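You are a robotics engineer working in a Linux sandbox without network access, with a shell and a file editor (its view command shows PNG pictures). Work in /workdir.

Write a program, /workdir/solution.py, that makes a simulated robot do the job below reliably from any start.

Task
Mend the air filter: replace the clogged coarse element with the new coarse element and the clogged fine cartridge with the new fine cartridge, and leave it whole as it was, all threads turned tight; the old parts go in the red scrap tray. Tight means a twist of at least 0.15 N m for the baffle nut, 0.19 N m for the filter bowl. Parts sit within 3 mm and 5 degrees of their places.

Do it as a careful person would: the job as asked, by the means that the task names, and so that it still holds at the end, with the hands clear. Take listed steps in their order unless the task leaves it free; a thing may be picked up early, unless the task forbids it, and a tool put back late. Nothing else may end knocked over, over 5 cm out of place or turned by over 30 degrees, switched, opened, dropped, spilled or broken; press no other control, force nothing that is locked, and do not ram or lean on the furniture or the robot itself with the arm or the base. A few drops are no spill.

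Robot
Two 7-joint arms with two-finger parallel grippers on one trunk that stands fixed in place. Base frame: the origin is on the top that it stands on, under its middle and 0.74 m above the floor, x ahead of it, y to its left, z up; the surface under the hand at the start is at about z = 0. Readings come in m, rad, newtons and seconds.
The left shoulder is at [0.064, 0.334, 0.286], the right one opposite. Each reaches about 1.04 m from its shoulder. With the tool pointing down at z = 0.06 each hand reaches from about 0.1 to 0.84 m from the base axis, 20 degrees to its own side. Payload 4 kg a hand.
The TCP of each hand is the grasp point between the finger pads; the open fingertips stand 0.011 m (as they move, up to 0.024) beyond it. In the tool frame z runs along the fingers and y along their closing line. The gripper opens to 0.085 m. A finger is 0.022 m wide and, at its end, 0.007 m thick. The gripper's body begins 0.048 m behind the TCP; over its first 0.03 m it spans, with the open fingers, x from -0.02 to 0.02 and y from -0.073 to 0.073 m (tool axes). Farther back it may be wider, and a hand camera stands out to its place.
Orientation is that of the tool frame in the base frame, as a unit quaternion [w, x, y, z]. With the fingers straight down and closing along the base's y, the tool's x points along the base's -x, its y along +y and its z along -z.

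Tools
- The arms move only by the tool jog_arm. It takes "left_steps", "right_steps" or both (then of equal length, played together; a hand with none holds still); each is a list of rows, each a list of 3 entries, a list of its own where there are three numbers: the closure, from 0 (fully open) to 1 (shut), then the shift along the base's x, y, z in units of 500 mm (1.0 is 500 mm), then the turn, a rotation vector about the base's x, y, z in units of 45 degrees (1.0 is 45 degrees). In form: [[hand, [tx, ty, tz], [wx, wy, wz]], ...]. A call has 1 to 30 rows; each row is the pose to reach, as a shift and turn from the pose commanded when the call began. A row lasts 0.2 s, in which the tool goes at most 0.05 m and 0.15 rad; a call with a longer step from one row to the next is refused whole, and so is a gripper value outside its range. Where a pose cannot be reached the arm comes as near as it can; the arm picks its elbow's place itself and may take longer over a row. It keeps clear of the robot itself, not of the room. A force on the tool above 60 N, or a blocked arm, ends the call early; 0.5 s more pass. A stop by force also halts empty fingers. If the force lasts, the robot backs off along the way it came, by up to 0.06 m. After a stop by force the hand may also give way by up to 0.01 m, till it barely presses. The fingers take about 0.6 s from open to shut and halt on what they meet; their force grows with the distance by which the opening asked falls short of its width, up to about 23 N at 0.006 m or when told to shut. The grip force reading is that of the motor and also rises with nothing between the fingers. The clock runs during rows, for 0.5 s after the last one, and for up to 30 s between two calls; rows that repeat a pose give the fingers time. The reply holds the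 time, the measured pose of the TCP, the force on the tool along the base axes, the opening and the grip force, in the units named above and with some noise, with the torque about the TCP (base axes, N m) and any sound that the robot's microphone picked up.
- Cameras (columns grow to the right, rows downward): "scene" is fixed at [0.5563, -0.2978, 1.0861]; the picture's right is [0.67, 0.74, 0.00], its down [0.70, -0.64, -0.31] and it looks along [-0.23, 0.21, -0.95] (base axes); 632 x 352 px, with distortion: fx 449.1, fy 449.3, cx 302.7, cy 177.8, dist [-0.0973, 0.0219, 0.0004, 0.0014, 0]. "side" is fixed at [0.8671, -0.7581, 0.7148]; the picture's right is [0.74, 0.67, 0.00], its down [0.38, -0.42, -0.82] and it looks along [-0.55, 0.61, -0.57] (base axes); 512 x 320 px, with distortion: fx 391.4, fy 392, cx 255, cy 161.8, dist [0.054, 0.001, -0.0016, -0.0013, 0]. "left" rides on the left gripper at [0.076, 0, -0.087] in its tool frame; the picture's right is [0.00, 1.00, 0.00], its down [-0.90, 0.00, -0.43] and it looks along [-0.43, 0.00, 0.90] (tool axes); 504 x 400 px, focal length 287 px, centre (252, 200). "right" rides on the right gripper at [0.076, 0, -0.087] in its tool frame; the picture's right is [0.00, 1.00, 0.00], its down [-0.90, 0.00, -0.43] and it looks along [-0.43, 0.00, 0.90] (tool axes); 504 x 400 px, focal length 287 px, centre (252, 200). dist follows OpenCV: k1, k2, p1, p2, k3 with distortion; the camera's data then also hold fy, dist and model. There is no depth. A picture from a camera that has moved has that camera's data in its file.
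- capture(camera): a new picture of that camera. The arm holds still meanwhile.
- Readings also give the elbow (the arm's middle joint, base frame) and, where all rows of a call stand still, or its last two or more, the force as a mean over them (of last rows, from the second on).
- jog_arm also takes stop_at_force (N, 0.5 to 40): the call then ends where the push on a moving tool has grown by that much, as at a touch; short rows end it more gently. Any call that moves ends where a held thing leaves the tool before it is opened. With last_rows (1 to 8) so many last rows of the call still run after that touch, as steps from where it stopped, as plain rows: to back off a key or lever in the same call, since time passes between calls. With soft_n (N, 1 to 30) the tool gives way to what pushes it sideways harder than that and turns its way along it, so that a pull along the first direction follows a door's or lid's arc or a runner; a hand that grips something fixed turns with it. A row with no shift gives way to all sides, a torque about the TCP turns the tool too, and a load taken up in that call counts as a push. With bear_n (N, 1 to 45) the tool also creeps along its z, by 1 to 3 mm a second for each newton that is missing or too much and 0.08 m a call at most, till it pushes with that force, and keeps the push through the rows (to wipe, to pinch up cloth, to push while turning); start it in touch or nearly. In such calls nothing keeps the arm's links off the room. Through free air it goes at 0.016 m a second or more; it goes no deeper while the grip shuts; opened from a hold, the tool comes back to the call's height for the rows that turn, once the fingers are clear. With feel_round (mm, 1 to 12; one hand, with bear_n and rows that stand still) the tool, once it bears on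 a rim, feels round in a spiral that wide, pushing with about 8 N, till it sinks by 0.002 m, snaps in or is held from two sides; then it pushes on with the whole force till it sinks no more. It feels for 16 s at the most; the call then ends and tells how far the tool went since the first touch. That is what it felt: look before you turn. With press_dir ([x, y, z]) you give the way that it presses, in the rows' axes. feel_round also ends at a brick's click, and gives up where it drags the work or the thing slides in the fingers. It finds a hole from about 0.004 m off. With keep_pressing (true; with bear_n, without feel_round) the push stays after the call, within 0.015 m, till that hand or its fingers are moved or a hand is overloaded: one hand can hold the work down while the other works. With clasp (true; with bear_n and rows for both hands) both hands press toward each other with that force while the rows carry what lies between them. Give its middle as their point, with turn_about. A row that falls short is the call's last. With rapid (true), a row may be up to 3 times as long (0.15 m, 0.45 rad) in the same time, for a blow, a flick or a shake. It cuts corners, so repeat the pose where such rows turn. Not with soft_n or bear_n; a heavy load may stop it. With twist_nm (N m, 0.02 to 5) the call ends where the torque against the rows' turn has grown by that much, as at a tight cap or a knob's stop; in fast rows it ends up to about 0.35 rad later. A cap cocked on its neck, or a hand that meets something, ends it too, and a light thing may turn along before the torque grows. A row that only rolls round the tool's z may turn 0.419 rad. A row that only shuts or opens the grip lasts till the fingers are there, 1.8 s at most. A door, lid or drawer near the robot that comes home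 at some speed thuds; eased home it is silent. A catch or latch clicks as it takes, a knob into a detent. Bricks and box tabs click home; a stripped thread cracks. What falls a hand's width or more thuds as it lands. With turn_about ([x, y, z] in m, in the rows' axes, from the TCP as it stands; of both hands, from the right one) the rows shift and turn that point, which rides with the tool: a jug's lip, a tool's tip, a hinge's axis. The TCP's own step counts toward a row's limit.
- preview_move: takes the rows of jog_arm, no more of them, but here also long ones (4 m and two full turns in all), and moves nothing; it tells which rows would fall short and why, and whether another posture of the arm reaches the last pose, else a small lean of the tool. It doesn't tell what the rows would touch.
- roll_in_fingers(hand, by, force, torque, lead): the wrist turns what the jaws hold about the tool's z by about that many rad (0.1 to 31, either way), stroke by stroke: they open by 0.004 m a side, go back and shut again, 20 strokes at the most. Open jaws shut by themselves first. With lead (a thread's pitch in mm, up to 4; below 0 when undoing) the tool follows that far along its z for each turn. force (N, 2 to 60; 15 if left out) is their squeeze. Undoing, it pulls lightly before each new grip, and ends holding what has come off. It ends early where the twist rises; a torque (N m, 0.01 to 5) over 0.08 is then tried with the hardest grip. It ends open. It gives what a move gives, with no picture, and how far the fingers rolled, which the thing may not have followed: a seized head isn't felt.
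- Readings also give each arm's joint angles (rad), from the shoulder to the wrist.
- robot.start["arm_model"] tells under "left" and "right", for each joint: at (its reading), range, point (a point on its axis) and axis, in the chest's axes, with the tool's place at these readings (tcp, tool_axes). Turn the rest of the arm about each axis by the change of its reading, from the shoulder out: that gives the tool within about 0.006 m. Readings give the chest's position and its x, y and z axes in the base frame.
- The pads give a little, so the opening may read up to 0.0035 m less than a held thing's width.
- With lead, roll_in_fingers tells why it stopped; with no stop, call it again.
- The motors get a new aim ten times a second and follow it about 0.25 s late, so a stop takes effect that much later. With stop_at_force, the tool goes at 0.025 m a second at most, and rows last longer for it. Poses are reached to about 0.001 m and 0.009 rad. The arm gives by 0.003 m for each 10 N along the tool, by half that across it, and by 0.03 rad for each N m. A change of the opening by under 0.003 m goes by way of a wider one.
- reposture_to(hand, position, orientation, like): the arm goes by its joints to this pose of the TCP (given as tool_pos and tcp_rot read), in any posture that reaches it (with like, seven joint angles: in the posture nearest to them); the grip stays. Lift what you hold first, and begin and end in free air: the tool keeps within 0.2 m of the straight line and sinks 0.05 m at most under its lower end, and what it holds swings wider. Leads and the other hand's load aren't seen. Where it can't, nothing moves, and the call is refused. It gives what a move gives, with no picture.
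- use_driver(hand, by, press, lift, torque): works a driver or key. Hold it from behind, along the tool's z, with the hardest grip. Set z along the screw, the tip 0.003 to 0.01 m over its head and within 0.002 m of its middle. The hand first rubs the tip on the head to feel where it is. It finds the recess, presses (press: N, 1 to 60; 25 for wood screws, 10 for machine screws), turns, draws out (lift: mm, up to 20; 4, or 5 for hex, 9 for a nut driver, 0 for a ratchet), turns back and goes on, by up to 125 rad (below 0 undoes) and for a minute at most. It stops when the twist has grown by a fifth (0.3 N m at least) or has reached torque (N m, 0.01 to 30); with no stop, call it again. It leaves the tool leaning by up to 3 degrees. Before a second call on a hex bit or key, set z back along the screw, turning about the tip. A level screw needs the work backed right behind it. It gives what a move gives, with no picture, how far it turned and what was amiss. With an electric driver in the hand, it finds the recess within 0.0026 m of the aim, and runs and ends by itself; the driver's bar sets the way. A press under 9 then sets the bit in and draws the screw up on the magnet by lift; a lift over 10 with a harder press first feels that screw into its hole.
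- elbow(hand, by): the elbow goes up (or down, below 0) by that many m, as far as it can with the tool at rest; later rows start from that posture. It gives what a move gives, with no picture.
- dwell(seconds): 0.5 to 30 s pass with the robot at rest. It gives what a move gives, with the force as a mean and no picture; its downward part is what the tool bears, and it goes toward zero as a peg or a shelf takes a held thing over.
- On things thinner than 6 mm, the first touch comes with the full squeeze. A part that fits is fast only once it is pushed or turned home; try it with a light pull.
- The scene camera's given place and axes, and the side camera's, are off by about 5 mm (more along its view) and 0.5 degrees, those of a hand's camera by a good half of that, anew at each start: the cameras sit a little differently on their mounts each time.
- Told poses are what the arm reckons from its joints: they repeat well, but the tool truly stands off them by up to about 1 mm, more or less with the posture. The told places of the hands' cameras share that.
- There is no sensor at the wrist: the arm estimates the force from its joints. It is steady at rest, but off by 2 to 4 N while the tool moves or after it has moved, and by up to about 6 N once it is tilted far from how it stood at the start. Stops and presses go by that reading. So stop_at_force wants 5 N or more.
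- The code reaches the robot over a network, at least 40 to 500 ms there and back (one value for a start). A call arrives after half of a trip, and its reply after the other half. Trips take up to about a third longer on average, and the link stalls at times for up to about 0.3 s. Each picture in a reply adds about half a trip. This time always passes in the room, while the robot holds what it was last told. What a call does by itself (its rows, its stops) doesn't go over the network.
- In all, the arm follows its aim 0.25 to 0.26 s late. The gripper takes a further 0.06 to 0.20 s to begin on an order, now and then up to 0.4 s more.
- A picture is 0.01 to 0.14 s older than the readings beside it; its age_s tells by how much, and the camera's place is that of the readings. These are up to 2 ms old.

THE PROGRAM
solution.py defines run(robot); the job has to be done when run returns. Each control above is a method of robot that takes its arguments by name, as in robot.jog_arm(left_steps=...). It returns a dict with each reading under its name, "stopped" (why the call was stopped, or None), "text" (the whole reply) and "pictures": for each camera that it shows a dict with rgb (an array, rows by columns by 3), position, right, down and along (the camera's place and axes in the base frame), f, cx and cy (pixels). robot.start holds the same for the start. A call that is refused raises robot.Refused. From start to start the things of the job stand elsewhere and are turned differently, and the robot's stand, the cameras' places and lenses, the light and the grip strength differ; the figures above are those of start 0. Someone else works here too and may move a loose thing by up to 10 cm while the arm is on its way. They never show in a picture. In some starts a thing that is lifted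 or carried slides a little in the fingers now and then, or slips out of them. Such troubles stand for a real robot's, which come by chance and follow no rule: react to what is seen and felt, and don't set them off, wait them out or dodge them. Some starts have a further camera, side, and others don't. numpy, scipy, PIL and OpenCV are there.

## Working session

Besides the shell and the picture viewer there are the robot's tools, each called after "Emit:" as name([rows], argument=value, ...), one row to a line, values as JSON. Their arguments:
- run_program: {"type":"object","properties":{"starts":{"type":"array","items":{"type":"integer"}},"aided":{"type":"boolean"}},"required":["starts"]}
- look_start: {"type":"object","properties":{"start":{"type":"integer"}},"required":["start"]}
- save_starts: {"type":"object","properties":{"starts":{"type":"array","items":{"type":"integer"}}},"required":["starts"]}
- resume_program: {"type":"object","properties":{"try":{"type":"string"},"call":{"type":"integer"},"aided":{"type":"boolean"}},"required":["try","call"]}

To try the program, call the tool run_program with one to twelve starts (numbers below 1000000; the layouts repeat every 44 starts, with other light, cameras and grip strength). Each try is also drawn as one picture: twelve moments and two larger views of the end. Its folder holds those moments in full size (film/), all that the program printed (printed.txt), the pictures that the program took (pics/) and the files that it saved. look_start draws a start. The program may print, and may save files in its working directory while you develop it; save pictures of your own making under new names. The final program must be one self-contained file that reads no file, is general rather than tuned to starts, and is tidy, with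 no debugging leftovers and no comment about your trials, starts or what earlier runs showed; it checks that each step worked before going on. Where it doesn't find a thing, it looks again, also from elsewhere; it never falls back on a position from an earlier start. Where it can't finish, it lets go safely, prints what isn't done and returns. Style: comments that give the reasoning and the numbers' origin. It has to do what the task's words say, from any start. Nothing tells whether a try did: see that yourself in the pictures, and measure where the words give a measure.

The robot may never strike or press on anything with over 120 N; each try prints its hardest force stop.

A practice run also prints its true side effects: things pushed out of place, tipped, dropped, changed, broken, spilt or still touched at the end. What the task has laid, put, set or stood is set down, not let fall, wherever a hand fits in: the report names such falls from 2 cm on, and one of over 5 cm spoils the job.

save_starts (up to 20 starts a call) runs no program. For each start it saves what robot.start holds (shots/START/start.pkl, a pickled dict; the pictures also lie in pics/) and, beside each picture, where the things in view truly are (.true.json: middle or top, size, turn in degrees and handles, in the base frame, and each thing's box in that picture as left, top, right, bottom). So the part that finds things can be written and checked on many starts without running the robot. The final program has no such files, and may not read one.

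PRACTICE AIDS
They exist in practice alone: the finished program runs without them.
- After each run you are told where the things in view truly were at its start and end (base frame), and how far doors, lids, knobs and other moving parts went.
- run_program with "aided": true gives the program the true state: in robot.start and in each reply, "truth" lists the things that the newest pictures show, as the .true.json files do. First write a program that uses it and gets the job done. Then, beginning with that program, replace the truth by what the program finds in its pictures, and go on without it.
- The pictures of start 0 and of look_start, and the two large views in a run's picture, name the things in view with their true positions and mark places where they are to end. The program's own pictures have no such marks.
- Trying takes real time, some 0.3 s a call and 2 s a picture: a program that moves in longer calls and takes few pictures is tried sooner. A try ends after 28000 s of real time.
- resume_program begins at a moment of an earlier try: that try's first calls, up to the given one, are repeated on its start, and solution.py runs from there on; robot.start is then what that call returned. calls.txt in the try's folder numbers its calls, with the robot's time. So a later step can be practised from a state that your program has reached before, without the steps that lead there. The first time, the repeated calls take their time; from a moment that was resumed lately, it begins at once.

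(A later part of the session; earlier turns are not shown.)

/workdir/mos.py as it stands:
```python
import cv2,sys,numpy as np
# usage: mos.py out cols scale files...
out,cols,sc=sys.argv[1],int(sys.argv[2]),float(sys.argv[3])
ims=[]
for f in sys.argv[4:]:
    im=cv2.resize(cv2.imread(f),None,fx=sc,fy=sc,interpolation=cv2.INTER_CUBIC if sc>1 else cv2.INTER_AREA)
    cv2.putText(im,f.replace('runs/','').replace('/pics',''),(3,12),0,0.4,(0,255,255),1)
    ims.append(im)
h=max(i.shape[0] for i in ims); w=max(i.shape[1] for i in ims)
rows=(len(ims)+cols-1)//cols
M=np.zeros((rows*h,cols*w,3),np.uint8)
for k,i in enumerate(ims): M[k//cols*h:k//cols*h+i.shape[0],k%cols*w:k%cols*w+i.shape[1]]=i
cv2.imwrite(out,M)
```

```bash
cd /workdir && cat src/b_vision.py; cat dev_bowl.py dev_drop.py dev_log.py
```

```text
# -------------------------------------------------------------------------------------- vision

GROUND = ("bench", "red", "orange")     # the colours of what a loose part can rest on


def ramp(value, zero, one):
    return np.clip((value - zero) / (one - zero), 0, 1)


class View:
    """A picture, sorted into colours, with the camera that took it."""

    def __init__(self, picture):
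        self.position = np.array(picture["position"], float)
        self.axes = np.array([picture[name] for name in ("right", "down", "along")], float)
        self.focal = np.array([picture["f"], picture.get("fy", picture["f"])])
        self.centre = np.array([picture["cx"], picture["cy"]])
        self.lens = np.array(picture.get("dist", np.zeros(5)), float)
        self.logs = np.log(cv2.GaussianBlur(picture["rgb"].astype(np.float32), (0, 0), 0.7) + 4)
        self.sight = np.full(self.logs.shape[:2], 9, np.float32)    # how far till the robot hides it

        # The bench's blue paint is the reference for white and for brightness. Against grey it
        # has 0.26 less red and 0.23 more blue than green, in logarithms.
        red, green, blue = np.moveaxis(self.logs, 2, 0)
        red, blue = red - green, blue - green
        bluest = np.percentile((blue - red)[::4, ::4], 90)
        paint = (blue - red > np.clip(bluest - 0.12, 0.15, 0.28)) & (blue > 0.03) & (green > 3.6)
        if paint.sum() > 500:
            red = red - np.median(red[paint]) - 0.26
            blue = blue - np.median(blue[paint]) + 0.23
        light = green - np.median(green[paint] if paint.sum() > 500 else green)
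        # Shadows and sheen come and go, so light and dark are judged against what is around.
        size = 2 * int(0.018 * self.focal[0] / max(self.position[2], 0.15)) + 1
        around = cv2.medianBlur(np.clip(128 + 64 * light[::2, ::2], 0, 255).astype(np.uint8), size)
        relief = light - (cv2.resize(around, light.shape[::-1]).astype(np.float32) - 128) / 64
        cool = blue - red
        grey = ramp(np.hypot(red, blue + 0.04), 0.26, 0.16)
        dull = ramp(np.hypot(red + 0.1, blue - 0.12), 0.4, 0.27)
        self.colours = {
            "bench": ramp(cool, 0.2, 0.36) * ramp(blue, 0.02, 0.1) * ramp(light, -1.1, -0.8),
            "orange": ramp(blue, -0.1, -0.5) * ramp(red + blue, -0.05, -0.3) * ramp(red, -0.1, 0),
            "red": ramp(red, 0.1, 0.45) * ramp(red + blue, -0.1, 0.1),
            "paper": grey * ramp(light, -0.1, 0.15),
            "white": grey * ramp(light, -0.45, -0.15),
            "green": ramp(red, -0.12, -0.35) * ramp(blue, 0.02, -0.15),
            "brown": ramp(cool, -0.1, -0.4) * ramp(cool, -1.5, -1.2) * ramp(red + blue, 0.35, 0.15),
            "blue": np.maximum(ramp(cool, 0.6, 0.85) * ramp(blue, 0.15, 0.3),
                               ramp(relief, 0.15, 0.3) * ramp(cool, 0.4, 0.5)),
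            "dark": np.maximum(ramp(relief, -0.12, -0.4) * dull, grey * ramp(light, 0.1, -0.15)),
        }
        self.light = light

    @property
    def open(self):
        """1 where nothing is in the way at any distance, else 0."""
        return (self.sight > 8).astype(np.float32)

    def project(self, points):
        local = (points - self.position) @ self.axes.T
        flat = local[..., :2] / np.maximum(local[..., 2:], 0.01)
        x, y = flat[..., 0], flat[..., 1]
        k1, k2, p1, p2, k3 = self.lens
        r2 = np.minimum(x * x + y * y, 2.0)     # the lens model holds only inside the picture
        gain = 1 + r2 * (k1 + r2 * (k2 + r2 * k3))
        bent = np.stack([x * gain + 2 * p1 * x * y + p2 * (r2 + 2 * x * x),
                         y * gain + 2 * p2 * x * y + p1 * (r2 + 2 * y * y)], axis=-1)
        return bent * self.focal + self.centre

    def ground(self, pixels, height=0.0):
        """Where the rays through these pixels meet a level plane."""
        flat = (np.reshape(pixels, (-1, 1, 2)) - self.centre) / self.focal
        flat = cv2.undistortPoints(flat, np.eye(3), self.lens)[:, 0]
        rays = np.column_stack([flat, np.ones(len(flat))]) @ self.axes
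        reach = (height - self.position[2]) / np.minimum(rays[:, 2:], -0.05)
        return self.position + rays * reach

    def read(self, image, points):
        """An image's values at points in space; zero outside of the picture."""
        pixels = np.clip(self.project(points), -9, 9999).astype(np.float32)
        flat = pixels.reshape(-1, pixels.shape[-2], 2)
        values = np.vstack([cv2.remap(image, flat[k:k + 30000], None, cv2.INTER_LINEAR)
                            for k in range(0, len(flat), 30000)])
        return values.reshape(pixels.shape[:-1] + image.shape[2:])

    def sees(self, points):
        return self.read(self.sight, points) > np.abs((points - self.position) @ self.axes[2])

    def any_of(self, colours):
        return np.max([self.colours[name] for name in colours], axis=0)

    def share(self, colour, points):
        """The share of the points that are seen to have this colour."""
        return self.read(self.colours[colour] * self.open, points).mean(axis=-1)

    def shows(self, part):
        """Whether most of a part would be in sight, if it were where it is thought to be."""
        rim = outline(self, part.foot[None], part.axis[None], part.kind.shape[0], 0)
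        return self.sees(rim).mean() > 0.75

    def misses(self, part):
        """Whether a part's place is in sight, and the part is plainly not there."""
        inside = outline(self, part.foot[None], part.axis[None], part.kind.shape[0], -0.004)
        return self.shows(part) and self.read(self.any_of(part.colours), inside).mean() < 0.1

    def hide_robot(self, centres, radii):
        """Marks what these balls cover. The robot is grey and black, so colours stay in view."""
        depths = (centres - self.position) @ self.axes[2]
        pixels = self.project(centres)
        for k in np.argsort(-depths):
            if depths[k] > radii[k] and np.abs(pixels[k]).max() < 3000:
                size = int(self.focal[0] * radii[k] / depths[k]) + 2
                cv2.circle(self.sight, tuple(map(int, pixels[k])), size, float(depths[k]), -1)
        vivid = self.any_of(("bench", "orange", "red", "green"))
        self.sight[(vivid > 0.9) & (self.light > -0.9)] = 9

    def hide_hull(self, corners, depth=0):
        pixels = np.clip(self.project(corners), -3000, 3000).astype(np.int32)
        hull = cv2.fillConvexPoly(np.full_like(self.sight, 9), cv2.convexHull(pixels), depth)
        self.sight = np.minimum(self.sight, hull)

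    def blobs(self, colour, height, least, most, gap=1):
        """Middles of the patches of a colour whose areas, at that height, lie between two sizes."""
        mask = (self.colours[colour] * self.open > 0.5).astype(np.uint8)
        mask = cv2.morphologyEx(mask, cv2.MORPH_CLOSE, np.ones((gap, gap), np.uint8))
        _, _, stats, pixels = cv2.connectedComponentsWithStats(mask)
        if len(pixels) < 2:
            return np.zeros((0, 3))
        points = self.ground(pixels[1:], height)
        scale = (points - self.position) @ self.axes[2] / self.focal[0]
        areas = stats[1:, cv2.CC_STAT_AREA] * scale ** 2
        return points[(areas > least) & (areas < most)]


def best_pose(score, seeds, reach):
    """The best pose (x, y, yaw) within reach of any seed, with its score."""
    around = np.arange(-reach, reach + 0.005, 0.012)
    offsets = grid(around, around, np.arange(0, np.pi, np.pi / 18))
    results = [(0.0, None)]
    for seed in seeds:
        poses = offsets + at_height(seed, 0)
        results += [climb(score, pose, (0.006, 0.006, 0.08), 5)
                    for pose in poses[np.argsort(-score(poses))[:3]]]
    return max(results, key=lambda result: result[0])


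def plate_score(view, bands):
    """Scores poses by an orange rim with the bench just outside and grey housings inside."""
    inner, outer = (np.vstack([rectangle(*(PLATE[:2] + side * band), PLATE[2]) for band in bands])
                    for side in (-1, 1))
    housings = rectangle(0.07, 0.022, HOUSING_TOP, 6)
    contrast = (view.colours["orange"] - view.colours["bench"]) * view.open
    return lambda poses: (view.read(contrast, placed(poses, inner)).mean(axis=-1)
                          - view.read(contrast, placed(poses, outer)).mean(axis=-1)
                          - view.share("orange", placed(poses, housings))) / 2


def fit_plate(view, pose):
    """The plate's pose as this view has it, from a rough one. None if too little of it shows."""
    around = np.arange(-0.024, 0.025, 0.008)
    poses = pose + grid(around, around, [0])
    rough = poses[np.argmax(plate_score(view, (0.006, 0.014))(poses))]
    pixel = np.linalg.norm(at_height(pose, 0) - view.position) / view.focal[0]
    score, pose = climb(plate_score(view, (1.5 * pixel, 3 * pixel)), rough, (0.004, 0.004, 0.03), 5)
    shown = view.sees(placed(pose, rectangle(*PLATE))).mean()
    return pose if shown > 0.35 and score > 0.35 * shown else None


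def nut_vote(view, plate):
    """Above zero if the blue nut shows on the plate's first filter, below zero on its second."""
    top = grid(*[np.linspace(-0.011, 0.011, 5)] * 2, [NUT.seat + NUT.height])
    first, second = (placed(plate, top + [side * STATION_OFFSET, 0, 0]) for side in (-1, 1))
    cool = np.clip(view.logs[..., 2] - view.logs[..., 0], 0, 1)
    shown = view.sees(first) & view.sees(second)
    return ((view.read(cool, first) - view.read(cool, second)) * shown).mean()


def find_plate(views):
    """The plate's pose, with its x pointing from the coarse filter to the fine one."""
    found = [best_pose(plate_score(view, (0.006, 0.014)), view.blobs("orange", 0, 0.002, 0.04, 5),
                       0.072) for view in views]
    score, pose = max(found, key=lambda result: result[0])
    if score < 0.45:
        return None
    fits = [(view, fit_plate(view, pose)) for view in views]
    vote = sum(nut_vote(view, fit) for view, fit in fits if fit is not None)
    return pose + [0, 0, np.pi * (vote < 0)] if abs(vote) > 0.15 else None


def find_box(view, colour, size, seeds):
    """The score and pose of an open box of one colour, such as the tray."""
    rim, foot = (rectangle(*(size[:2] - 0.007), height) for height in (size[2], 0.005))
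    outside = [rectangle(*(size[:2] + 0.006), height) for height in (size[2], 0)]
    inside = np.vstack([rim, foot[::2], rectangle(*size[:2] / 2, size[2], 4)])

    def score(poses):
        # Where a wall's outside shows, the colour reaches past the rim but not past the foot.
        spill = np.minimum(*(view.read(view.colours[colour], placed(poses, ring)) for ring in outside))
        return (view.share(colour, placed(poses, inside)) - spill.mean(axis=-1)
                - view.share("bench", placed(poses, np.vstack([rim, foot]))))

    return best_pose(score, seeds, 0.6 * size[:2].max())


def leaflet_face(across, up):
    """Points on the leaflet's face, from the middle of its lower edge; 1 is its rim."""
    return grid(across, up)[:, [0, 1, 1]] * LEAFLET


def find_leaflet(views, plate):
    """The leaflet is a sheet that hides the bench, with bench before and beside it."""
    face = leaflet_face(np.linspace(-0.96, 0.96, 12), np.linspace(0.03, 0.97, 8))
    rim = np.vstack([leaflet_face(np.linspace(-0.96, 0.96, 16), [0.03]),
                     leaflet_face((-0.96, 0.96), np.linspace(0.03, 0.97, 8))])
    beside = np.vstack([grid(np.linspace(-0.2, 0.2, 16), [-0.01], [0]),
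                        leaflet_face((-1.05, 1.05), np.linspace(0.03, 0.97, 8))])

    def score(poses):
        return sum(view.share("paper", placed(poses, np.vstack([face, rim])))
                   - 3 * view.share("bench", placed(poses, np.vstack([face, rim])))
                   + view.share("bench", placed(poses, beside)) for view in views)

    # It stands beside the filter and faces it, so that whoever works there can read it.
    offsets = grid(np.arange(-0.3, 0.31, 0.03), np.arange(0.06, 0.42, 0.03),
                   np.arange(-0.6, 0.61, 0.15))
    poses = np.column_stack([placed(plate, offsets * [1, 1, 0])[0, :, :2], offsets[:, 2] + plate[2]])
    found = [climb(score, pose, (0.015, 0.015, 0.07)) for pose in poses[np.argsort(-score(poses))[:5]]]
    score, pose = max(found, key=lambda result: result[0])
    return pose if score > 0.6 else None


def bench_points(view):
    """Points of the bench's top that a picture shows. Specks and the dark blue sign are left out."""
    mask = (view.colours["bench"] * view.open > 0.9) & (view.light > -0.45)
    mask = cv2.morphologyEx(mask.astype(np.uint8), cv2.MORPH_OPEN, np.ones((11, 11), np.uint8))
    pixels = 3 * np.argwhere(mask[::3, ::3])[:, ::-1]
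    return view.ground(pixels) if len(pixels) else np.zeros((0, 3))


def outline(view, anchors, axes, piece, grow):
    """Points round the silhouettes of cylinders that are grown (or shrunk) all round."""
    radius, low, high = piece
    eye = unit(view.position - anchors)
    side = unit(np.cross(axes, eye))
    front = np.cross(side, axes)
    facing = np.sign((axes * eye).sum(axis=1))[:, None]
    # The camera's side of a cylinder is outlined by its far end, the other side by its near end.
    count = 2 * int(radius / 0.0013)
    angles = np.r_[(np.arange(count) + 0.5) * TURN / count, 0, 0, 0, np.pi, np.pi, np.pi]
    ends = np.r_[-np.sign(np.sin(angles[:count])), -0.6, 0, 0.6, -0.6, 0, 0.6] * facing
    along = (low + high) / 2 + ends * ((high - low) / 2 + grow)
    ring = np.cos(angles)[:, None] * side[:, None] + np.sin(angles)[:, None] * front[:, None]
    return anchors[:, None] + along[..., None] * axes[:, None] + (radius + grow) * ring


def find_part(view, part, piece, seeds):
    """Yields a standing and a lying fit (score, foot, axis) with a piece of the part at each seed.

    The height of a seed is that of what would carry the part there.
    """
    kind, anchor = part.kind, np.mean(piece[1:])
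    layers = np.dstack([view.logs, view.any_of(part.colours)])
    ground = view.any_of(GROUND)
    foreign = view.any_of({"green", "brown", "red", "paper", "blue"} - set(part.colours))
    foreign = np.maximum(foreign - layers[..., 3], 0)

    def pose_of(poses):
        """Feet and axes from the piece's place (x, y, z), the heading and the slope."""
        axes = np.cos(poses[:, 4:]) * spin(poses[:, 3])[:, :, 0] + np.sin(poses[:, 4:]) * UP
        return poses[:, :3] - anchor * axes, axes

    def score(poses, pieces, band):
        # Its own colours just inside of each outline and not outside, and a sharp change across it.
        total = 0
        for each in pieces:
            inner, outer = (outline(view, *pose_of(poses), each, grow) for grow in (-band, band))
            change = view.read(layers, inner) - view.read(layers, outer)
            edge = np.tanh(np.linalg.norm(change[..., :3], axis=-1) / 0.35)
            shown = view.sees(inner) & view.sees(outer)     # what is hidden is weak evidence
            total += np.where(shown, 0.4 * change[..., 3] + 0.6 * edge, 0.3).mean(axis=1)
        return total / len(pieces) - 0.05 * np.abs(np.sin(2 * poses[:, 4]))     # few lie aslant

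    def best(poses, pieces, band, steps):
        rough = poses[np.argmax(score(poses, pieces, max(band, 0.0022)))]
        return climb(lambda poses: score(poses, pieces, band), rough, steps, 3)

    def likeness(pose, band):
        # It must show, have no other thing's colour, and be on something that a part can rest on.
        inner, outer = (outline(view, *pose_of(pose[None]), piece, grow) for grow in (-band, 2 * band))
        value = (ramp(view.sees(inner).mean(), 0.2, 0.5) * ramp(view.read(foreign, inner).mean(), 0.5, 0.1)
                 * ramp(view.read(ground, outer).mean(), 0.1, 0.6))
        if kind is CARTRIDGE:       # their caps are all alike, so a side that shows has to fit
            eye, axis = unit(view.position - pose[:3]), pose_of(pose[None])[1][0]
            side = (pose[:3] + np.linspace(-0.015, 0.015, 9)[:, None] * axis
                    + kind.radius * unit(eye - (eye @ axis) * axis))
            value *= max(ramp(view.share(part.colours[0], side), 0, 0.25),
                         ramp(abs(eye @ axis), 0.95, 0.98))
        return value

    around, headings = np.linspace(-0.018, 0.018, 10), np.arange(96) * TURN / 96
    for seed in seeds:
        band = max(0.0012, 1.4 * np.linalg.norm(seed - view.position) / view.focal[0])
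        start = np.r_[seed, 0, 0]
        standing = best(start + grid(around, around, [anchor], [0], [np.pi / 2]), kind.shape, band,
                        (0.002, 0.002, 0, 0, 0))
        # A lying part is found by the piece and then swung round it; its other end may be propped up.
        pose = best(start + grid(around, around, [kind.radius], headings[:48:4], [0]), [piece], band,
                    (0.002, 0.002, 0, 0.08, 0))[1]
        slopes = {0, 0.2 * np.sign(kind.height / 2 - anchor)}
        lying = best(pose + grid([0], [0], [0], headings, slopes), kind.shape, band,
                     (0.002, 0.002, 0, 0.04, 0))
        for value, pose in (standing, lying):
            (foot,), (axis,) = pose_of(pose[None])
            yield value * likeness(pose, band), foot, axis


def find_plug(view, centre):
    """A filter's axis, from the black drain plug on its bowl. None if that does not show near centre."""
    def score(points):
        feet = np.column_stack([points, np.full(len(points), BOWL.seat)])
        inner, outer = (view.read(view.light, outline(view, feet, 0 * feet + UP, BOWL.shape[1], grow))
                        for grow in (-0.0012, 0.0012))
        return np.tanh((outer - inner) / 0.3).mean(axis=1)

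    around = np.arange(-0.03, 0.031, 0.0015)
    points = centre[:2] + grid(around, around)
    value, point = climb(score, points[np.argmax(score(points))], (0.001, 0.001), 2)
    return at_height(point, 0) if value > 0.7 else None


def find_foot(view, part):
    """1 if a cartridge's bore is at its supposed foot, -1 if not, 0 if neither end shows well."""
    facing = part.axis @ unit(view.position - part.middle)
    end = part.middle + np.sign(facing) * part.axis * part.kind.height / 2
    ring = spin(np.arange(16) * TURN / 16)[:, :, 0] @ frame_along(part.axis).T
    middle, rim = (end + np.vstack([radius * ring for radius in radii])
                   for radii in ((0.001, 0.003), (0.0085, 0.0105)))
    if abs(facing) < 0.4 or np.linalg.norm(view.position - end) > 0.36 or not view.sees(rim).all():
        return 0
    # The bore is darker than the cap by 0.5 to 1.4 in logarithms; a closed cap varies by 0.2.
    bore = np.median(view.read(view.light, rim)) - np.median(view.read(view.light, middle)) > 0.35
    return 1 if bore == (facing < 0) else -1


def part_seeds(view, part, piece, points):
    """Those of a raster of points, 4 mm apart, at which a piece of a part stands out most."""
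    def blur(layer, size):
        raster = view.read(layer * view.open, points + height * UP)
        return cv2.GaussianBlur(raster, (0, 0), size * piece[0] / 0.004)

    height = min(np.mean(piece[1:]), part.kind.radius)      # the lower of standing and lying
    colour, ground = view.colours[part.colours[0]], view.any_of(GROUND)
    contrast = (blur(colour, 0.7) - blur(colour, 2)) * ramp(blur(ground, 2), 0.05, 0.4)
    peaks = (contrast == cv2.dilate(contrast, np.ones((9, 9), np.uint8))) & (contrast > 0.03)
    return points[peaks][np.argsort(-contrast[peaks])]


# ---- DEV repeated drops
def run(robot):
    global HAZARD
    spy = DSpy(robot); spy.prev = None
    spy.rng = np.random.default_rng(int(abs(robot.start['pictures']['scene']['rgb'].astype(float).sum())))
    def init(self, *a): _init(self, *a); spy.log('SETBACK', *a)
    Setback.__init__ = init
    job = spy.job = DJob(spy); room = job.room; HAZARD = 0
    part = (room.coarse_bowl, room.fine_bowl)[spy.rng.integers(2)]
    if not (job.attempt(job.prepare) and job.attempt(job.remove, part)): return
    def get(part): job.fetch(part, job.planner.for_fitting, part.station.arm)
    def carry(part):
        job.travel(job.at_filter(part, -1)); job.put_aside(part.station.arm)
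    out = []
    while spy.t < 1500 and spy.drops < 6:
        t = spy.t; HAZARD = 0; job.planner.failed.clear()
        ok = job.attempt(job.take_off if part.place == 'filter' else get, part)
        out.append('%s%d' % ('' if ok else 'FAIL', spy.t - t))
        if not ok: break
        HAZARD = 0.12
        try: carry(part)
        except Slipped: out.append('D'); HAZARD = 0; job.recover()
        except Setback as e: out.append(str(e)); HAZARD = 0; job.recover()
    HAZARD = 0
    if ok: t = spy.t; ok = job.attempt(job.take_off if part.place == 'filter' else get, part); out.append('%s%d' % ('' if ok else 'FAIL', spy.t - t))
    job.attempt(job.withdraw); print(' '.join(out))


# ---- DEV forced drops
import pickle as _pk, copy as _cp
HAZARD = 0.022      # per laden row
class DSpy(Spy):
    job = None; drops = 0; last = []
    def keep(s, r):
        super().keep(r)
        if r.get('pictures'): s.last = r.get('truth') or []
    def jog_arm(s, **k):
        h = 'left' if 'left_steps' in k else 'right'; arm = s.job.arms[h == 'right']; rows = k[h + '_steps']
        fr = _sys._getframe(1); names = []
        while fr: names.append(fr.f_code.co_name); fr = fr.f_back
        free = 'drive' in names or ('probe' in names and 'take_off' in names) or ('glide' in names and 'grasp' in names)
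        if arm.part and free and s.drops < 6 and 'withdraw' not in names:
            near = min(np.linalg.norm((arm.pos - st.centre)[:2]) for st in (s.job.room.coarse, s.job.room.fine)) < 0.03
            for i in range(len(rows)):
                if s.rng.random() < HAZARD * (0.6 if arm.part.name == s.prev else 1):
                    s.drops += 1; s.prev = arm.part.name
                    loose = max(0, 1 - (arm.opening + 0.02) / 0.085)
                    tail = [rows[min(j, len(rows) - 1)] for j in range(i, i + 3)]
                    k[h + '_steps'] = rows[:i] + [[loose, *r[1:]] for r in tail] + [[1.0, *tail[-1][1:]]]
                    k.pop('stop_at_force', None)
                    r = Spy.__getattr__(s, 'jog_arm')(**k)
                    s.log('DROP', arm.part.name, np.round(r[h + '_tool_pos'], 3))
                    r['stopped'] = 'the held thing left the tool'
                    return r
        return Spy.__getattr__(s, 'jog_arm')(**k)
class DJob(LJob):
    saved = 0
    def view(s, camera, picture):
        v = super().view(camera, picture); v.picture, v.truth, v.camera, v.call = picture, s.robot.last, camera, s.robot.n
        return v
    def spot_part(s, part, views, near=0.0):
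        views = list(views); v = views[0]
        if part.fallen and len(views) == 1:
            s.saved += 1
            room = _cp.copy(s.room); 
            def plain(p): return dict(name=p.name, place=p.place, foot=p.foot, axis=p.axis, fallen=p.fallen, sure=p.sure, misses=list(p.misses))
            _pk.dump(dict(picture={k: x for k, x in v.picture.items()}, position=v.position, sight=v.sight.astype(np.float16), truth=v.truth, camera=v.camera, call=v.call, near=near, part=part.name,
                          parts=[plain(p) for p in room.parts], room={k: getattr(room, k) for k in ('plate', 'tray', 'leaflet', 'bin', 'bin_score', 'extent', 'bare')},
                          centres=[room.coarse.centre, room.fine.centre]), open('spot_%03d.pkl' % s.saved, 'wb'))
        ok = Job.spot_part(s, part, views, near); name = NAMES.get(part.name, 'filter bowl')
        ts = [t for t in v.truth if t['name'] == name and 'centre' in t]
        if name == 'filter bowl':
            o = s.room.fine_bowl if part is s.room.coarse_bowl else s.room.coarse_bowl
            ts = [t for t in ts if o.foot is None or np.linalg.norm(o.middle - t['centre']) > 0.03]
        t = ts[0] if ts else None
        s.robot.log('   SPOT', part.name, v.camera, ok and part.middle.round(3), ok and part.axis.round(2), 'true', t and (t['centre'], t.get('tilt')), 'err', ok and t and (1000 * (part.middle - t['centre'])).round(0))
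        return ok
    def attempt(s, step, *a):
        s.robot.log('STEP', step.__name__, [p.name for p in a]); bad = 0
        for count in range(14):
            try:
                if count: s.recover()
                step(*a); return True
            except Slipped as e: print('S', end=' '); bad = 0
            except Setback as e:
                print('[%d]' % s.robot.n, str(e)[:60], end='; '); bad += 1
                if bad >= 4: break
        return False
def run(robot):
    spy = DSpy(robot); spy.prev = None
    spy.rng = np.random.default_rng(int(abs(robot.start['pictures']['scene']['rgb'].astype(float).sum())))
    def init(self, *a): _init(self, *a); spy.log('SETBACK', *a)
    Setback.__init__ = init
    spy.job = DJob(spy); spy.job.run(); print('t', round(spy.t), 'calls', spy.n, 'drops', spy.drops)


# ---- DEV
import time as _time, traceback as _tb, sys as _sys
class Spy:
    def __init__(s, robot):
        s._r = robot; s.start = robot.start; s.Refused = robot.Refused; s.f = open('log.txt', 'w'); s.n = 0; s.t = robot.start['t']; s.truth = {}; s.cpu=_time.process_time()
        s.keep(robot.start)
    def keep(s, r):
        for t in r.get('truth', []) or []:
            if 'centre' in t: s.truth[t['name']] = t
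    def log(s, *a): print(*a, file=s.f, flush=True)
    def __getattr__(s, name):
        def f(**k):
            s.n += 1; cpu=_time.process_time()-s.cpu
            who = []; fr = _sys._getframe(1)
            while fr and len(who) < 9:
                if fr.f_code.co_name not in ('call', 'send', 'follow', 'attempt', 'run', '<module>', '<genexpr>'): who.append(fr.f_code.co_name)
                if fr.f_code.co_name=='attempt': break
                fr = fr.f_back
            try: r = getattr(s._r, name)(**k)
            except Exception as e: s.log(s.n, 'REFUSED', name, e); raise
            s.keep(r); s.t = r.get('t', s.t)
            h = k.get('hand') or ('left' if 'left_steps' in k else 'right' if 'right_steps' in k else None)
            out = '%3d %6.1f %s' % (s.n, s.t, '<'.join(who[:4]))
            if cpu>1.5: out+=' cpu%.0f'%cpu
            if h:
                R = Rotation.from_quat(np.roll(r[h + '_tcp_rot'], -1)).as_matrix(); q = r[h + '_joint angles']
                out += ' %s%s p(%.4f %.4f %.4f) y%.2f tl%.3f o%.4f F(%.0f %.0f %.0f) T%.2f q3 %.2f q7 %.2f' % (h[0], '' if name == 'jog_arm' else ':' + name[:4], *r[h + '_tool_pos'], np.arctan2(-R[1, 0], -R[0, 0]), np.arccos(min(1, -R[2, 2])), r[h + '_opening'], *r[h + '_contact_force'], r[h + '_wrist_torque'][2], q[2], q[6])
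                if name=='jog_arm': out+=' n%d'%len(k[h+'_steps'])
            else: out += ' %s %s' % (name, k)
            if r.get('stopped'): out += ' STOP ' + r['stopped'][:70]
            for w in ('short', 'sound', 'felt', 'sank'):
                if w in r.get('text', ''):
                    i = r['text'].find(w); out += ' TXT ' + r['text'][max(0, i - 50):i + 90].replace('\n', ' '); break
            s.log(out); s.cpu=_time.process_time(); return r
        return f
NAMES = {'new element': 'new coarse element', 'new cartridge': 'new fine cartridge', 'clogged element': 'clogged coarse element', 'clogged cartridge': 'clogged fine cartridge', 'baffle nut': 'baffle nut'}
class LJob(Job):
    def spot_part(s, part, views, near=0.0):
        ok = super().spot_part(part, views, near); t = s.robot.truth.get(NAMES.get(part.name))
        s.robot.log('   SPOT', part.name, ok, ok and part.middle.round(4), ok and part.axis.round(2), 'err', ok and t and (1000 * (part.middle - t['centre'])).round(1))
        return ok
    def map_room(s, views):
        super().map_room(views); r = s.room
        s.robot.log('   ROOM plate', r.plate.round(4), 'coarse', r.coarse.centre.round(4), 'tray', r.tray, 'leaf', r.leaflet, 'bin', r.bin, r.bin_score, r.extent.round(2).tolist())
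    def attempt(s, step, *a):
        s.robot.log('STEP', step.__name__, [p.name for p in a]); return super().attempt(step, *a)
    def recover(s):
        s.robot.log('RECOVER'); return super().recover()
_init = Setback.__init__
def run(robot):
    spy = Spy(robot)
    def init(self, *a): _init(self, *a); spy.log('SETBACK', *a)
    Setback.__init__ = init
    LJob(spy).run(); print('t', round(spy.t), 'calls', spy.n)
```

```bash
cd /workdir && cat dr.sh; ./dr.sh runs/041_start2262 | head -150
```

```text
#!/bin/bash
# each drop with the first true place seen after it
for d in "$@"; do echo "== $d"; awk '/^DROP|slipped out/{ if ($1=="DROP") {print prev; print $0}; w=1 } /SPOT/{ if (w && $0 !~ /true None/) {print; w=0} } {prev=substr($0,1,100)}' $d/log.txt | cut -c1-190; done
== runs/041_start2262
 41  114.2 jog_arm<drive<go<travel l p(0.0396 -0.1464 0.1577) y2.36 tl0.006 o0.0000 F(-2 -0 -1) T0.0
DROP fine filter's bowl [ 0.04  -0.146  0.158]
   SPOT fine filter's bowl left [ 0.041 -0.151  0.047] [0. 0. 1.] true ([0.037, -0.151, 0.047], 0) err [ 4. -0.  0.]
 65  157.6 jog_arm<drive<go<travel l p(0.0398 -0.1391 0.1193) y2.36 tl0.002 o0.0000 F(1 1 1) T-0.06 
DROP fine filter's bowl [ 0.04  -0.139  0.119]
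   SPOT fine filter's bowl left [ 0.103 -0.084  0.026] [0.7  0.71 0.  ] true ([0.098, -0.085, 0.025], 92) err [5. 1. 0.]
125  280.3 jog_arm<drive<go<travel l p(0.1447 -0.2045 0.2566) y2.10 tl0.009 o0.0000 F(-2 1 1) T-0.03
DROP fine filter's bowl [ 0.145 -0.204  0.257]
   SPOT fine filter's bowl left [ 0.078 -0.232  0.026] [-0.99  0.12  0.  ] true ([0.073, -0.231, 0.025], 92) err [ 5. -1.  0.]
   SPOT fine filter's bowl left False False true ([0.041, -0.226, 0.025], 92) err False
236  532.6 jog_arm<drive<go<travel l p(0.2208 -0.0616 0.2349) y3.08 tl0.029 o0.0000 F(2 0 2) T-0.05 
DROP fine filter's bowl [ 0.221 -0.062  0.235]
   SPOT fine filter's bowl left False False true ([0.216, 0.229, 0.025], 92) err False
   SPOT fine filter's bowl left [0.062 0.083 0.026] [ 0.17 -0.99  0.  ] true ([0.054, 0.09, 0.025], 92) err [ 8. -7.  0.]
   SPOT fine filter's bowl right [0.056 0.155 0.026] [-0. -1.  0.] true ([0.056, 0.151, 0.025], 92) err [0. 4. 0.]
   SPOT fine filter's bowl right [0.319 0.042 0.026] [-0.7  -0.72  0.  ] true ([0.32, 0.041, 0.025], 92) err [-1.  1.  0.]
   SPOT fine filter's bowl right [0.35  0.078 0.026] [-0.71 -0.7   0.  ] true ([0.351, 0.078, 0.025], 92) err [-1.  0.  0.]
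365  828.0 jog_arm<drive<go<travel l p(0.2058 0.0348 0.2145) y2.34 tl0.007 o0.0000 F(-2 -1 1) T0.04 
DROP fine filter's bowl [0.206 0.035 0.214]
   SPOT fine filter's bowl left [0.102 0.138 0.026] [-0.93 -0.37  0.  ] true ([0.095, 0.144, 0.025], 92) err [ 7. -6.  0.]
   SPOT fine filter's bowl left False False true ([0.346, 0.042, 0.025], 92) err False
   SPOT fine filter's bowl left False False true ([0.075, -0.183, 0.025], 92) err False
   SPOT fine filter's bowl left [ 0.017 -0.184  0.026] [1.   0.01 0.  ] true ([0.017, -0.18, 0.025], 92) err [-0. -4.  0.]
554 1269.3 jog_arm<drive<go<travel l p(0.2095 0.0313 0.2115) y2.67 tl0.007 o0.0000 F(-1 -3 1) T-0.08
DROP fine filter's bowl [0.21  0.031 0.212]
   SPOT fine filter's bowl left [0.165 0.016 0.026] [-0.8 -0.6  0. ] true ([0.161, 0.016, 0.025], 92) err [ 4. -0.  0.]
   SPOT fine filter's bowl left [ 0.046 -0.149  0.026] [0.93 0.37 0.  ] true ([0.045, -0.146, 0.025], 92) err [ 1. -3.  0.]
```

```bash
cd /workdir && cat runs/041_start2262/printed.txt; grep -n "SETBACK\|DROP\|STEP" runs/041_start2262/log.txt | cut -c1-150; echo; cat runs/041_start2276/printed.txt;  grep -n "SETBACK\|DROP\|STEP" runs/041_start2276/log.txt | cut -c1-150
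```

```text
S [167] the fingers shut to 0.000 m, not on the fine filter's bowl; [206] the left arm has no free way to [ 0.12 -0.21  0.14]; S S S S S [437] the fingers shut to 0.000 m, not on the fine filter's bowl; S [488] the fingers shut to 0.000 m, not on the fine filter's bowl; S S 16 D 22 D 102 D 244 D 266 D 434 D 104
1:STEP prepare []
15:STEP remove ["fine filter's bowl"]
36:STEP get ["fine filter's bowl"]
52:DROP fine filter's bowl [ 0.04  -0.146  0.158]
53:SETBACK the fine filter's bowl slipped out of the fingers
58:STEP get ["fine filter's bowl"]
83:DROP fine filter's bowl [ 0.04  -0.139  0.119]
84:SETBACK the fine filter's bowl slipped out of the fingers
89:STEP get ["fine filter's bowl"]
154:DROP fine filter's bowl [ 0.145 -0.204  0.257]
155:SETBACK the fine filter's bowl slipped out of the fingers
159:STEP get ["fine filter's bowl"]
180:SETBACK the fine filter's bowl slipped out of the fingers
214:SETBACK the fingers shut to 0.000 m, not on the fine filter's bowl
279:SETBACK the left arm has no free way to [ 0.12 -0.21  0.14]
313:DROP fine filter's bowl [ 0.221 -0.062  0.235]
314:SETBACK the fine filter's bowl slipped out of the fingers
318:STEP get ["fine filter's bowl"]
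336:SETBACK the fine filter's bowl slipped out of the fingers
357:SETBACK the fine filter's bowl slipped out of the fingers
390:SETBACK the fine filter's bowl slipped out of the fingers
423:SETBACK the fine filter's bowl slipped out of the fingers
473:DROP fine filter's bowl [0.206 0.035 0.214]
474:SETBACK the fine filter's bowl slipped out of the fingers
478:STEP get ["fine filter's bowl"]
537:SETBACK the fine filter's bowl slipped out of the fingers
566:SETBACK the fingers shut to 0.000 m, not on the fine filter's bowl
608:SETBACK the fine filter's bowl slipped out of the fingers
634:SETBACK the fingers shut to 0.000 m, not on the fine filter's bowl
685:SETBACK the fine filter's bowl slipped out of the fingers
723:DROP fine filter's bowl [0.21  0.031 0.212]
724:SETBACK the fine filter's bowl slipped out of the fingers
728:STEP get ["fine filter's bowl"]
749:SETBACK the fine filter's bowl slipped out of the fingers
787:STEP withdraw []

S [100] the fingers shut to 0.000 m, not on the coarse filter's bowl; S 15 D 20 16 D 241 D 81 D 21 D 78 D 19
1:STEP prepare []
15:STEP remove ["coarse filter's bowl"]
36:STEP get ["coarse filter's bowl"]
47:DROP coarse filter's bowl [0.329 0.003 0.15 ]
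48:SETBACK the coarse filter's bowl slipped out of the fingers
53:STEP get ["coarse filter's bowl"]
79:STEP get ["coarse filter's bowl"]
90:DROP coarse filter's bowl [ 0.328 -0.005  0.151]
91:SETBACK the coarse filter's bowl slipped out of the fingers
96:STEP get ["coarse filter's bowl"]
113:SETBACK the coarse filter's bowl slipped out of the fingers
132:SETBACK the fingers shut to 0.000 m, not on the coarse filter's bowl
165:SETBACK the coarse filter's bowl slipped out of the fingers
226:DROP coarse filter's bowl [ 0.261 -0.021  0.168]
227:SETBACK the coarse filter's bowl slipped out of the fingers
232:STEP get ["coarse filter's bowl"]
271:DROP coarse filter's bowl [0.284 0.08  0.15 ]
272:SETBACK the coarse filter's bowl slipped out of the fingers
277:STEP get ["coarse filter's bowl"]
296:DROP coarse filter's bowl [0.272 0.014 0.16 ]
297:SETBACK the coarse filter's bowl slipped out of the fingers
302:STEP get ["coarse filter's bowl"]
345:DROP coarse filter's bowl [0.28  0.061 0.119]
346:SETBACK the coarse filter's bowl slipped out of the fingers
351:STEP get ["coarse filter's bowl"]
366:STEP withdraw []
```

```bash
cd /workdir && sed -n '159,216p;318,360p' runs/041_start2262/log.txt | cut -c1-175
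```

```text
STEP get ["fine filter's bowl"]
128  284.0 capture<look<tour<seek capture {'camera': 'left'}
   SPOT fine filter's bowl left [ 0.078 -0.232  0.026] [-0.99  0.12  0.  ] true ([0.073, -0.231, 0.025], 92) err [ 5. -1.  0.]
129  287.2 jog_arm<drive<go<travel cpu2 l p(0.0791 -0.1119 0.1600) y2.36 tl0.004 o0.0504 F(-1 -0 -0) T-0.10 q3 -0.01 q7 -0.74 n4
130  287.2 capture<look<inspect<seek capture {'camera': 'left'}
   SPOT fine filter's bowl left [ 0.078 -0.226  0.026] [-1.    0.06  0.  ] true ([0.073, -0.231, 0.025], 92) err [5. 5. 0.]
131  290.0 jog_arm<open<approach<fetch cpu2 l p(0.0791 -0.1119 0.1601) y2.36 tl0.002 o0.0364 F(-1 -0 -1) T-0.06 q3 -0.01 q7 -0.74 n1
132  292.5 jog_arm<drive<go<travel l p(0.0378 -0.1945 0.1351) y3.09 tl0.247 o0.0364 F(2 1 0) T-0.25 q3 0.15 q7 -1.41 n8
133  292.5 capture<look<look_around<fetch capture {'camera': 'left'}
   SPOT fine filter's bowl left [ 0.073 -0.225  0.033] [-0.98  0.04 -0.2 ] true ([0.073, -0.231, 0.025], 92) err [0. 6. 8.]
134  294.9 jog_arm<drive<go<travel cpu2 l p(0.0338 -0.1949 0.1349) y3.05 tl0.245 o0.0364 F(0 1 -0) T-0.21 q3 0.14 q7 -1.39 n1
135  299.5 jog_arm<feel_to<descend<grasp l p(0.0321 -0.2194 0.0365) y3.05 tl0.245 o0.0364 F(-0 -0 1) T-0.24 q3 0.10 q7 -1.36 n3
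136  300.7 jog_arm<shut<grasp<fetch l p(0.0320 -0.2196 0.0367) y3.05 tl0.247 o0.0153 F(-0 -1 1) T-0.27 q3 0.10 q7 -1.36 n1
137  302.1 jog_arm<glide<grasp<fetch l p(0.0333 -0.2052 0.0956) y3.05 tl0.245 o0.0153 F(-1 -0 0) T-0.11 q3 0.13 q7 -1.37 n4
138  307.0 drive<go<travel<set_down l:repo p(0.0838 -0.0425 0.1585) y1.87 tl0.068 o0.0153 F(-1 -1 -1) T-0.03 q3 0.01 q7 -0.26
139  311.2 drive<go<travel<set_down l:repo p(0.0766 -0.1244 0.1037) y0.39 tl0.200 o0.0153 F(-0 0 -0) T-0.02 q3 -0.04 q7 0.93
140  312.1 jog_arm<glide<drive<go l p(0.0775 -0.1249 0.1031) y0.39 tl0.200 o0.0153 F(0 -0 0) T0.02 q3 -0.04 q7 0.93 n1
141  312.1 capture<look<look_around<set_down capture {'camera': 'left'}
142  313.3 drive<go<travel<set_down l:repo p(0.0773 -0.1249 0.1033) y0.39 tl0.200 o0.0153 F(0 0 0) T-0.02 q3 -0.04 q7 0.93
143  314.1 jog_arm<glide<drive<go l p(0.0763 -0.1241 0.1030) y0.39 tl0.200 o0.0153 F(0 -0 -0) T-0.02 q3 -0.04 q7 0.92 n1
144  316.8 jog_arm<feel_to<probe<lower l p(0.0768 -0.1248 0.0560) y0.39 tl0.198 o0.0000 F(-0 1 -0) T-0.27 q3 -0.04 q7 0.89 n4 STOP stopped in row 3 (left hand): the held thing
SETBACK the fine filter's bowl slipped out of the fingers
RECOVER
145  319.4 recover<recover dwell {'seconds': 2}
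146  320.7 jog_arm<open<recover<recover l p(0.0768 -0.1248 0.0558) y0.39 tl0.198 o0.0504 F(-0 0 -0) T-0.26 q3 -0.04 q7 0.89 n1
147  324.9 jog_arm<feel_to<back_out<recover l p(0.0767 -0.1251 0.1459) y0.39 tl0.198 o0.0508 F(0 -1 1) T-0.09 q3 -0.08 q7 0.94 n3
148  324.9 capture<look<tour<seek capture {'camera': 'left'}
   SPOT fine filter's bowl left False False true ([0.041, -0.226, 0.025], 92) err False
149  324.9 capture<look<tour<seek capture {'camera': 'scene'}
   SPOT fine filter's bowl scene [0.559 0.169 0.026] [0.2  0.98 0.  ] true ([0.041, -0.226, 0.025], 92) err [518. 395.   0.]
150  333.2 jog_arm<drive<go<travel cpu2 l p(0.4313 0.1484 0.2478) y2.26 tl0.011 o0.0508 F(-1 -0 2) T-0.06 q3 0.45 q7 0.57 n21
151  333.9 jog_arm<drive<go<travel l p(0.4391 0.1691 0.2504) y2.36 tl0.004 o0.0508 F(-2 -1 2) T-0.15 q3 0.47 q7 0.55 n1
152  333.9 capture<look<inspect<seek capture {'camera': 'left'}
   SPOT fine filter's bowl left False False true ([0.041, -0.226, 0.025], 92) err False
   SPOT fine filter's bowl scene [0.622 0.172 0.033] [ 0.32  0.93 -0.2 ] true ([0.041, -0.226, 0.025], 92) err [581. 398.   8.]
153  339.0 drive<go<travel<visit cpu3 l:repo p(0.5016 0.1720 0.2499) y2.35 tl0.004 o0.0504 F(-1 0 1) T-0.22 q3 -0.01 q7 0.45
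154  339.7 jog_arm<glide<drive<go l p(0.5015 0.1719 0.2498) y2.36 tl0.004 o0.0508 F(-1 -0 1) T-0.17 q3 -0.00 q7 0.44 n1
155  339.7 capture<look<inspect<seek capture {'camera': 'left'}
   SPOT fine filter's bowl left False False true ([0.041, -0.226, 0.025], 92) err False
   SPOT fine filter's bowl scene [0.541 0.402 0.026] [-0.5  -0.86  0.  ] true ([0.041, -0.226, 0.025], 92) err [500. 628.   0.]
156  345.9 jog_arm<drive<go<travel cpu3 l p(0.5142 0.4298 0.1606) y-3.14 tl0.004 o0.0508 F(-2 -2 2) T-0.03 q3 0.22 q7 0.34 n9
157  345.9 capture<look<inspect<seek capture {'camera': 'left'}
   SPOT fine filter's bowl left [0.512 0.407 0.033] [-0.08 -0.98 -0.2 ] true ([0.041, -0.226, 0.025], 92) err [471. 633.   8.]
158  348.8 jog_arm<open<approach<fetch l p(0.5131 0.4302 0.1603) y-3.14 tl0.004 o0.0704 F(-1 -1 1) T-0.09 q3 0.22 q7 0.34 n1
159  352.9 jog_arm<drive<go<travel l p(0.5123 0.4192 0.1350) y-1.65 tl0.297 o0.0708 F(-0 2 2) T-0.09 q3 0.47 q7 -0.70 n17
160  352.9 capture<look<look_around<fetch capture {'camera': 'left'}
   SPOT fine filter's bowl left False False true ([0.041, -0.226, 0.025], 92) err False
161  354.9 drive<go<travel<visit l:repo p(0.5123 0.4197 0.1655) y-1.65 tl0.296 o0.0708 F(-0 0 2) T-0.10 q3 0.48 q7 -0.74
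162  358.6 drive<go<travel<visit l:repo p(0.4838 0.4361 0.1601) y-3.14 tl0.004 o0.0704 F(0 -0 2) T-0.09 q3 0.03 q7 0.27
163  359.3 jog_arm<glide<drive<go l p(0.4827 0.4350 0.1600) y-3.14 tl0.006 o0.0708 F(-0 -1 2) T-0.02 q3 0.03 q7 0.26 n1
164  359.3 capture<look<inspect<fetch capture {'camera': 'left'}
   SPOT fine filter's bowl left [0.504 0.409 0.033] [ 0.06 -0.98 -0.2 ] true ([0.041, -0.226, 0.025], 92) err [463. 635.   8.]
165  364.7 jog_arm<drive<go<travel l p(0.5026 0.4205 0.1352) y-1.52 tl0.298 o0.0708 F(1 1 3) T-0.25 q3 0.30 q7 -0.87 n18
166  369.1 jog_arm<feel_to<descend<grasp l p(0.5027 0.4203 0.0410) y-1.52 tl0.297 o0.0704 F(1 2 1) T-0.02 q3 0.24 q7 -0.75 n3
167  370.5 jog_arm<shut<grasp<fetch l p(0.5027 0.4204 0.0411) y-1.52 tl0.297 o0.0000 F(1 1 1) T-0.02 q3 0.24 q7 -0.75 n1
SETBACK the fingers shut to 0.000 m, not on the fine filter's bowl
RECOVER
168  371.6 jog_arm<open<recover<recover l p(0.5027 0.4204 0.0411) y-1.52 tl0.297 o0.0504 F(1 1 1) T-0.04 q3 0.24 q7 -0.75 n1
STEP get ["fine filter's bowl"]
239  536.5 capture<look<tour<seek capture {'camera': 'left'}
   SPOT fine filter's bowl left False False true ([0.216, 0.229, 0.025], 92) err False
240  536.5 capture<look<tour<seek capture {'camera': 'scene'}
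   SPOT fine filter's bowl scene [0.214 0.22  0.026] [ 0.03 -1.    0.  ] true ([0.216, 0.229, 0.025], 92) err [-2. -9.  0.]
241  542.5 jog_arm<drive<go<travel cpu2 l p(0.1860 0.1914 0.1595) y-3.14 tl0.010 o0.0496 F(-1 0 1) T-0.07 q3 0.39 q7 -0.86 n8
242  542.5 capture<look<inspect<seek capture {'camera': 'left'}
   SPOT fine filter's bowl left [0.217 0.231 0.026] [ 0.03 -1.    0.  ] true ([0.216, 0.229, 0.025], 92) err [1. 2. 0.]
243  544.9 jog_arm<open<approach<fetch l p(0.1860 0.1913 0.1599) y3.14 tl0.006 o0.0708 F(-1 -0 1) T-0.11 q3 0.39 q7 -0.86 n1
244  549.1 jog_arm<drive<go<travel l p(0.2172 0.2254 0.1352) y1.61 tl0.802 o0.0708 F(1 -3 1) T0.01 q3 0.17 q7 0.29 n18
245  549.1 capture<look<look_around<fetch capture {'camera': 'left'}
   SPOT fine filter's bowl left [0.22  0.227 0.026] [ 0.02 -1.    0.  ] true ([0.216, 0.229, 0.025], 92) err [ 4. -2.  0.]
246  550.9 jog_arm<drive<go<travel l p(0.2199 0.2211 0.1350) y1.59 tl0.801 o0.0708 F(-1 -3 1) T-0.28 q3 0.17 q7 0.29 n1
247  555.4 jog_arm<feel_to<descend<grasp l p(0.2202 0.2220 0.0371) y1.59 tl0.801 o0.0708 F(-1 -0 3) T0.00 q3 0.17 q7 0.23 n3
248  557.0 jog_arm<shut<grasp<fetch l p(0.2202 0.2222 0.0371) y1.59 tl0.801 o0.0489 F(-1 -0 3) T-0.08 q3 0.17 q7 0.23 n1
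249  558.4 jog_arm<glide<grasp<fetch l p(0.2198 0.2217 0.0971) y1.59 tl0.799 o0.0489 F(-2 -0 1) T-0.40 q3 0.16 q7 0.27 n4
250  563.4 jog_arm<drive<go<travel l p(0.1599 0.1025 0.2657) y0.91 tl0.625 o0.0489 F(0 -1 -1) T0.04 q3 0.04 q7 0.99 n21
251  565.6 jog_arm<drive<go<travel l p(0.0986 -0.0011 0.2114) y0.62 tl0.592 o0.0000 F(-1 -1 1) T-0.16 q3 -0.12 q7 1.41 n19 STOP stopped in row 9 (left hand): the held thing le
SETBACK the fine filter's bowl slipped out of the fingers
RECOVER
252  568.1 recover<recover dwell {'seconds': 2}
253  569.3 jog_arm<open<recover<recover l p(0.0987 -0.0010 0.2116) y0.62 tl0.592 o0.0504 F(-1 -2 2) T-0.18 q3 -0.12 q7 1.41 n1
254  569.3 capture<look<tour<seek capture {'camera': 'left'}
   SPOT fine filter's bowl left [0.062 0.083 0.026] [ 0.17 -0.99  0.  ] true ([0.054, 0.09, 0.025], 92) err [ 8. -7.  0.]
255  572.9 jog_arm<drive<go<travel cpu2 l p(0.1018 0.0825 0.1594) y0.78 tl0.002 o0.0504 F(0 1 -0) T0.10 q3 -0.08 q7 0.95 n7
256  572.9 capture<look<inspect<seek capture {'camera': 'left'}
   SPOT fine filter's bowl left [0.056 0.086 0.026] [-0.04 -1.    0.  ] true ([0.054, 0.09, 0.025], 92) err [ 2. -4.  0.]
257  576.1 jog_arm<open<approach<fetch r p(-0.2377 -0.6268 0.4399) y-0.82 tl0.004 o0.0713 F(0 1 2) T-0.03 q3 0.60 q7 -1.45 n1
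258  581.8 jog_arm<drive<go<make_way l p(0.3216 0.6359 0.3077) y2.51 tl0.003 o0.0504 F(0 -0 -1) T-0.03 q3 0.91 q7 1.76 n21
259  583.4 jog_arm<drive<go<make_way l p(0.1689 0.7349 0.3398) y2.85 tl0.003 o0.0504 F(1 0 1) T-0.08 q3 1.03 q7 1.92 n5
260  585.3 drive<go<travel<approach r:repo p(-0.1257 -0.5683 0.4514) y-0.31 tl0.197 o0.0713 F(-1 1 0) T-0.09 q3 0.39 q7 -1.16
261  600.1 drive<go<travel<approach r:repo p(0.0562 0.0924 0.1352) y-1.61 tl0.006 o0.0713 F(0 1 1) T0.03 q3 -0.04 q7 -0.06
262  600.8 jog_arm<glide<drive<go r p(0.0561 0.0925 0.1353) y-1.61 tl0.004 o0.0713 F(-1 1 1) T0.05 q3 -0.03 q7 -0.07 n1
263  600.8 capture<look<look_around<fetch capture {'camera': 'right'}
   SPOT fine filter's bowl right [0.051 0.09  0.026] [-0.02 -1.    0.  ] true ([0.054, 0.09, 0.025], 92) err [-3. -0.  0.]
264  602.7 jog_arm<drive<go<travel r p(0.0513 0.0967 0.1348) y-1.59 tl0.007 o0.0713 F(-1 1 1) T0.05 q3 -0.04 q7 -0.07 n1
265  607.1 jog_arm<feel_to<descend<grasp r p(0.0518 0.0971 0.0417) y-1.59 tl0.004 o0.0713 F(0 2 2) T0.10 q3 -0.03 q7 -0.09 n3
266  608.8 jog_arm<shut<grasp<fetch r p(0.0518 0.0971 0.0419) y-1.59 tl0.007 o0.0491 F(-0 2 1) T0.05 q3 -0.03 q7 -0.09 n1
267  611.1 jog_arm<glide<grasp<fetch r p(0.0522 0.0975 0.1025) y-1.59 tl0.008 o0.0000 F(-1 2 0) T-0.05 q3 -0.02 q7 -0.07 n4 STOP stopped in row 4 (right hand): the held thing 
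SETBACK the fine filter's bowl slipped out of the fingers
RECOVER
268  613.6 recover<recover dwell {'seconds': 2}
269  614.8 jog_arm<open<recover<recover r p(0.0522 0.0974 0.1024) y-1.59 tl0.008 o0.0496 F(-1 1 0) T-0.05 q3 -0.02 q7 -0.07 n1
```

```bash
cd /workdir && cat pic.py; python pic.py runs/041_start2262 141 148 149 157 160 164 && ls v | head -30
```

```text
import glob,re,sys,os
def pics(d):
    calls=[int(l.split()[0]) for l in open(d+'/calls.txt') if l.rstrip().endswith('capture')]
    fs=[f for f in sorted(glob.glob(d+'/pics/*.png'),key=lambda f:int(os.path.basename(f).split('_')[0])) if not os.path.basename(f).startswith('000')]
    return calls,fs
if __name__=='__main__':
    c,f=pics(sys.argv[1]); print(len(c),len(f))
    if len(sys.argv)>2:
        m=dict(zip(c,f)); os.system('python mos.py v/m.png 3 0.9 '+' '.join(m[int(k)] for k in sys.argv[2:]))
131 131
a.png
b.png
c.png
m.png
m0.png
m1.png
m2.png
m3.png
sc0.png
sc1.png
```

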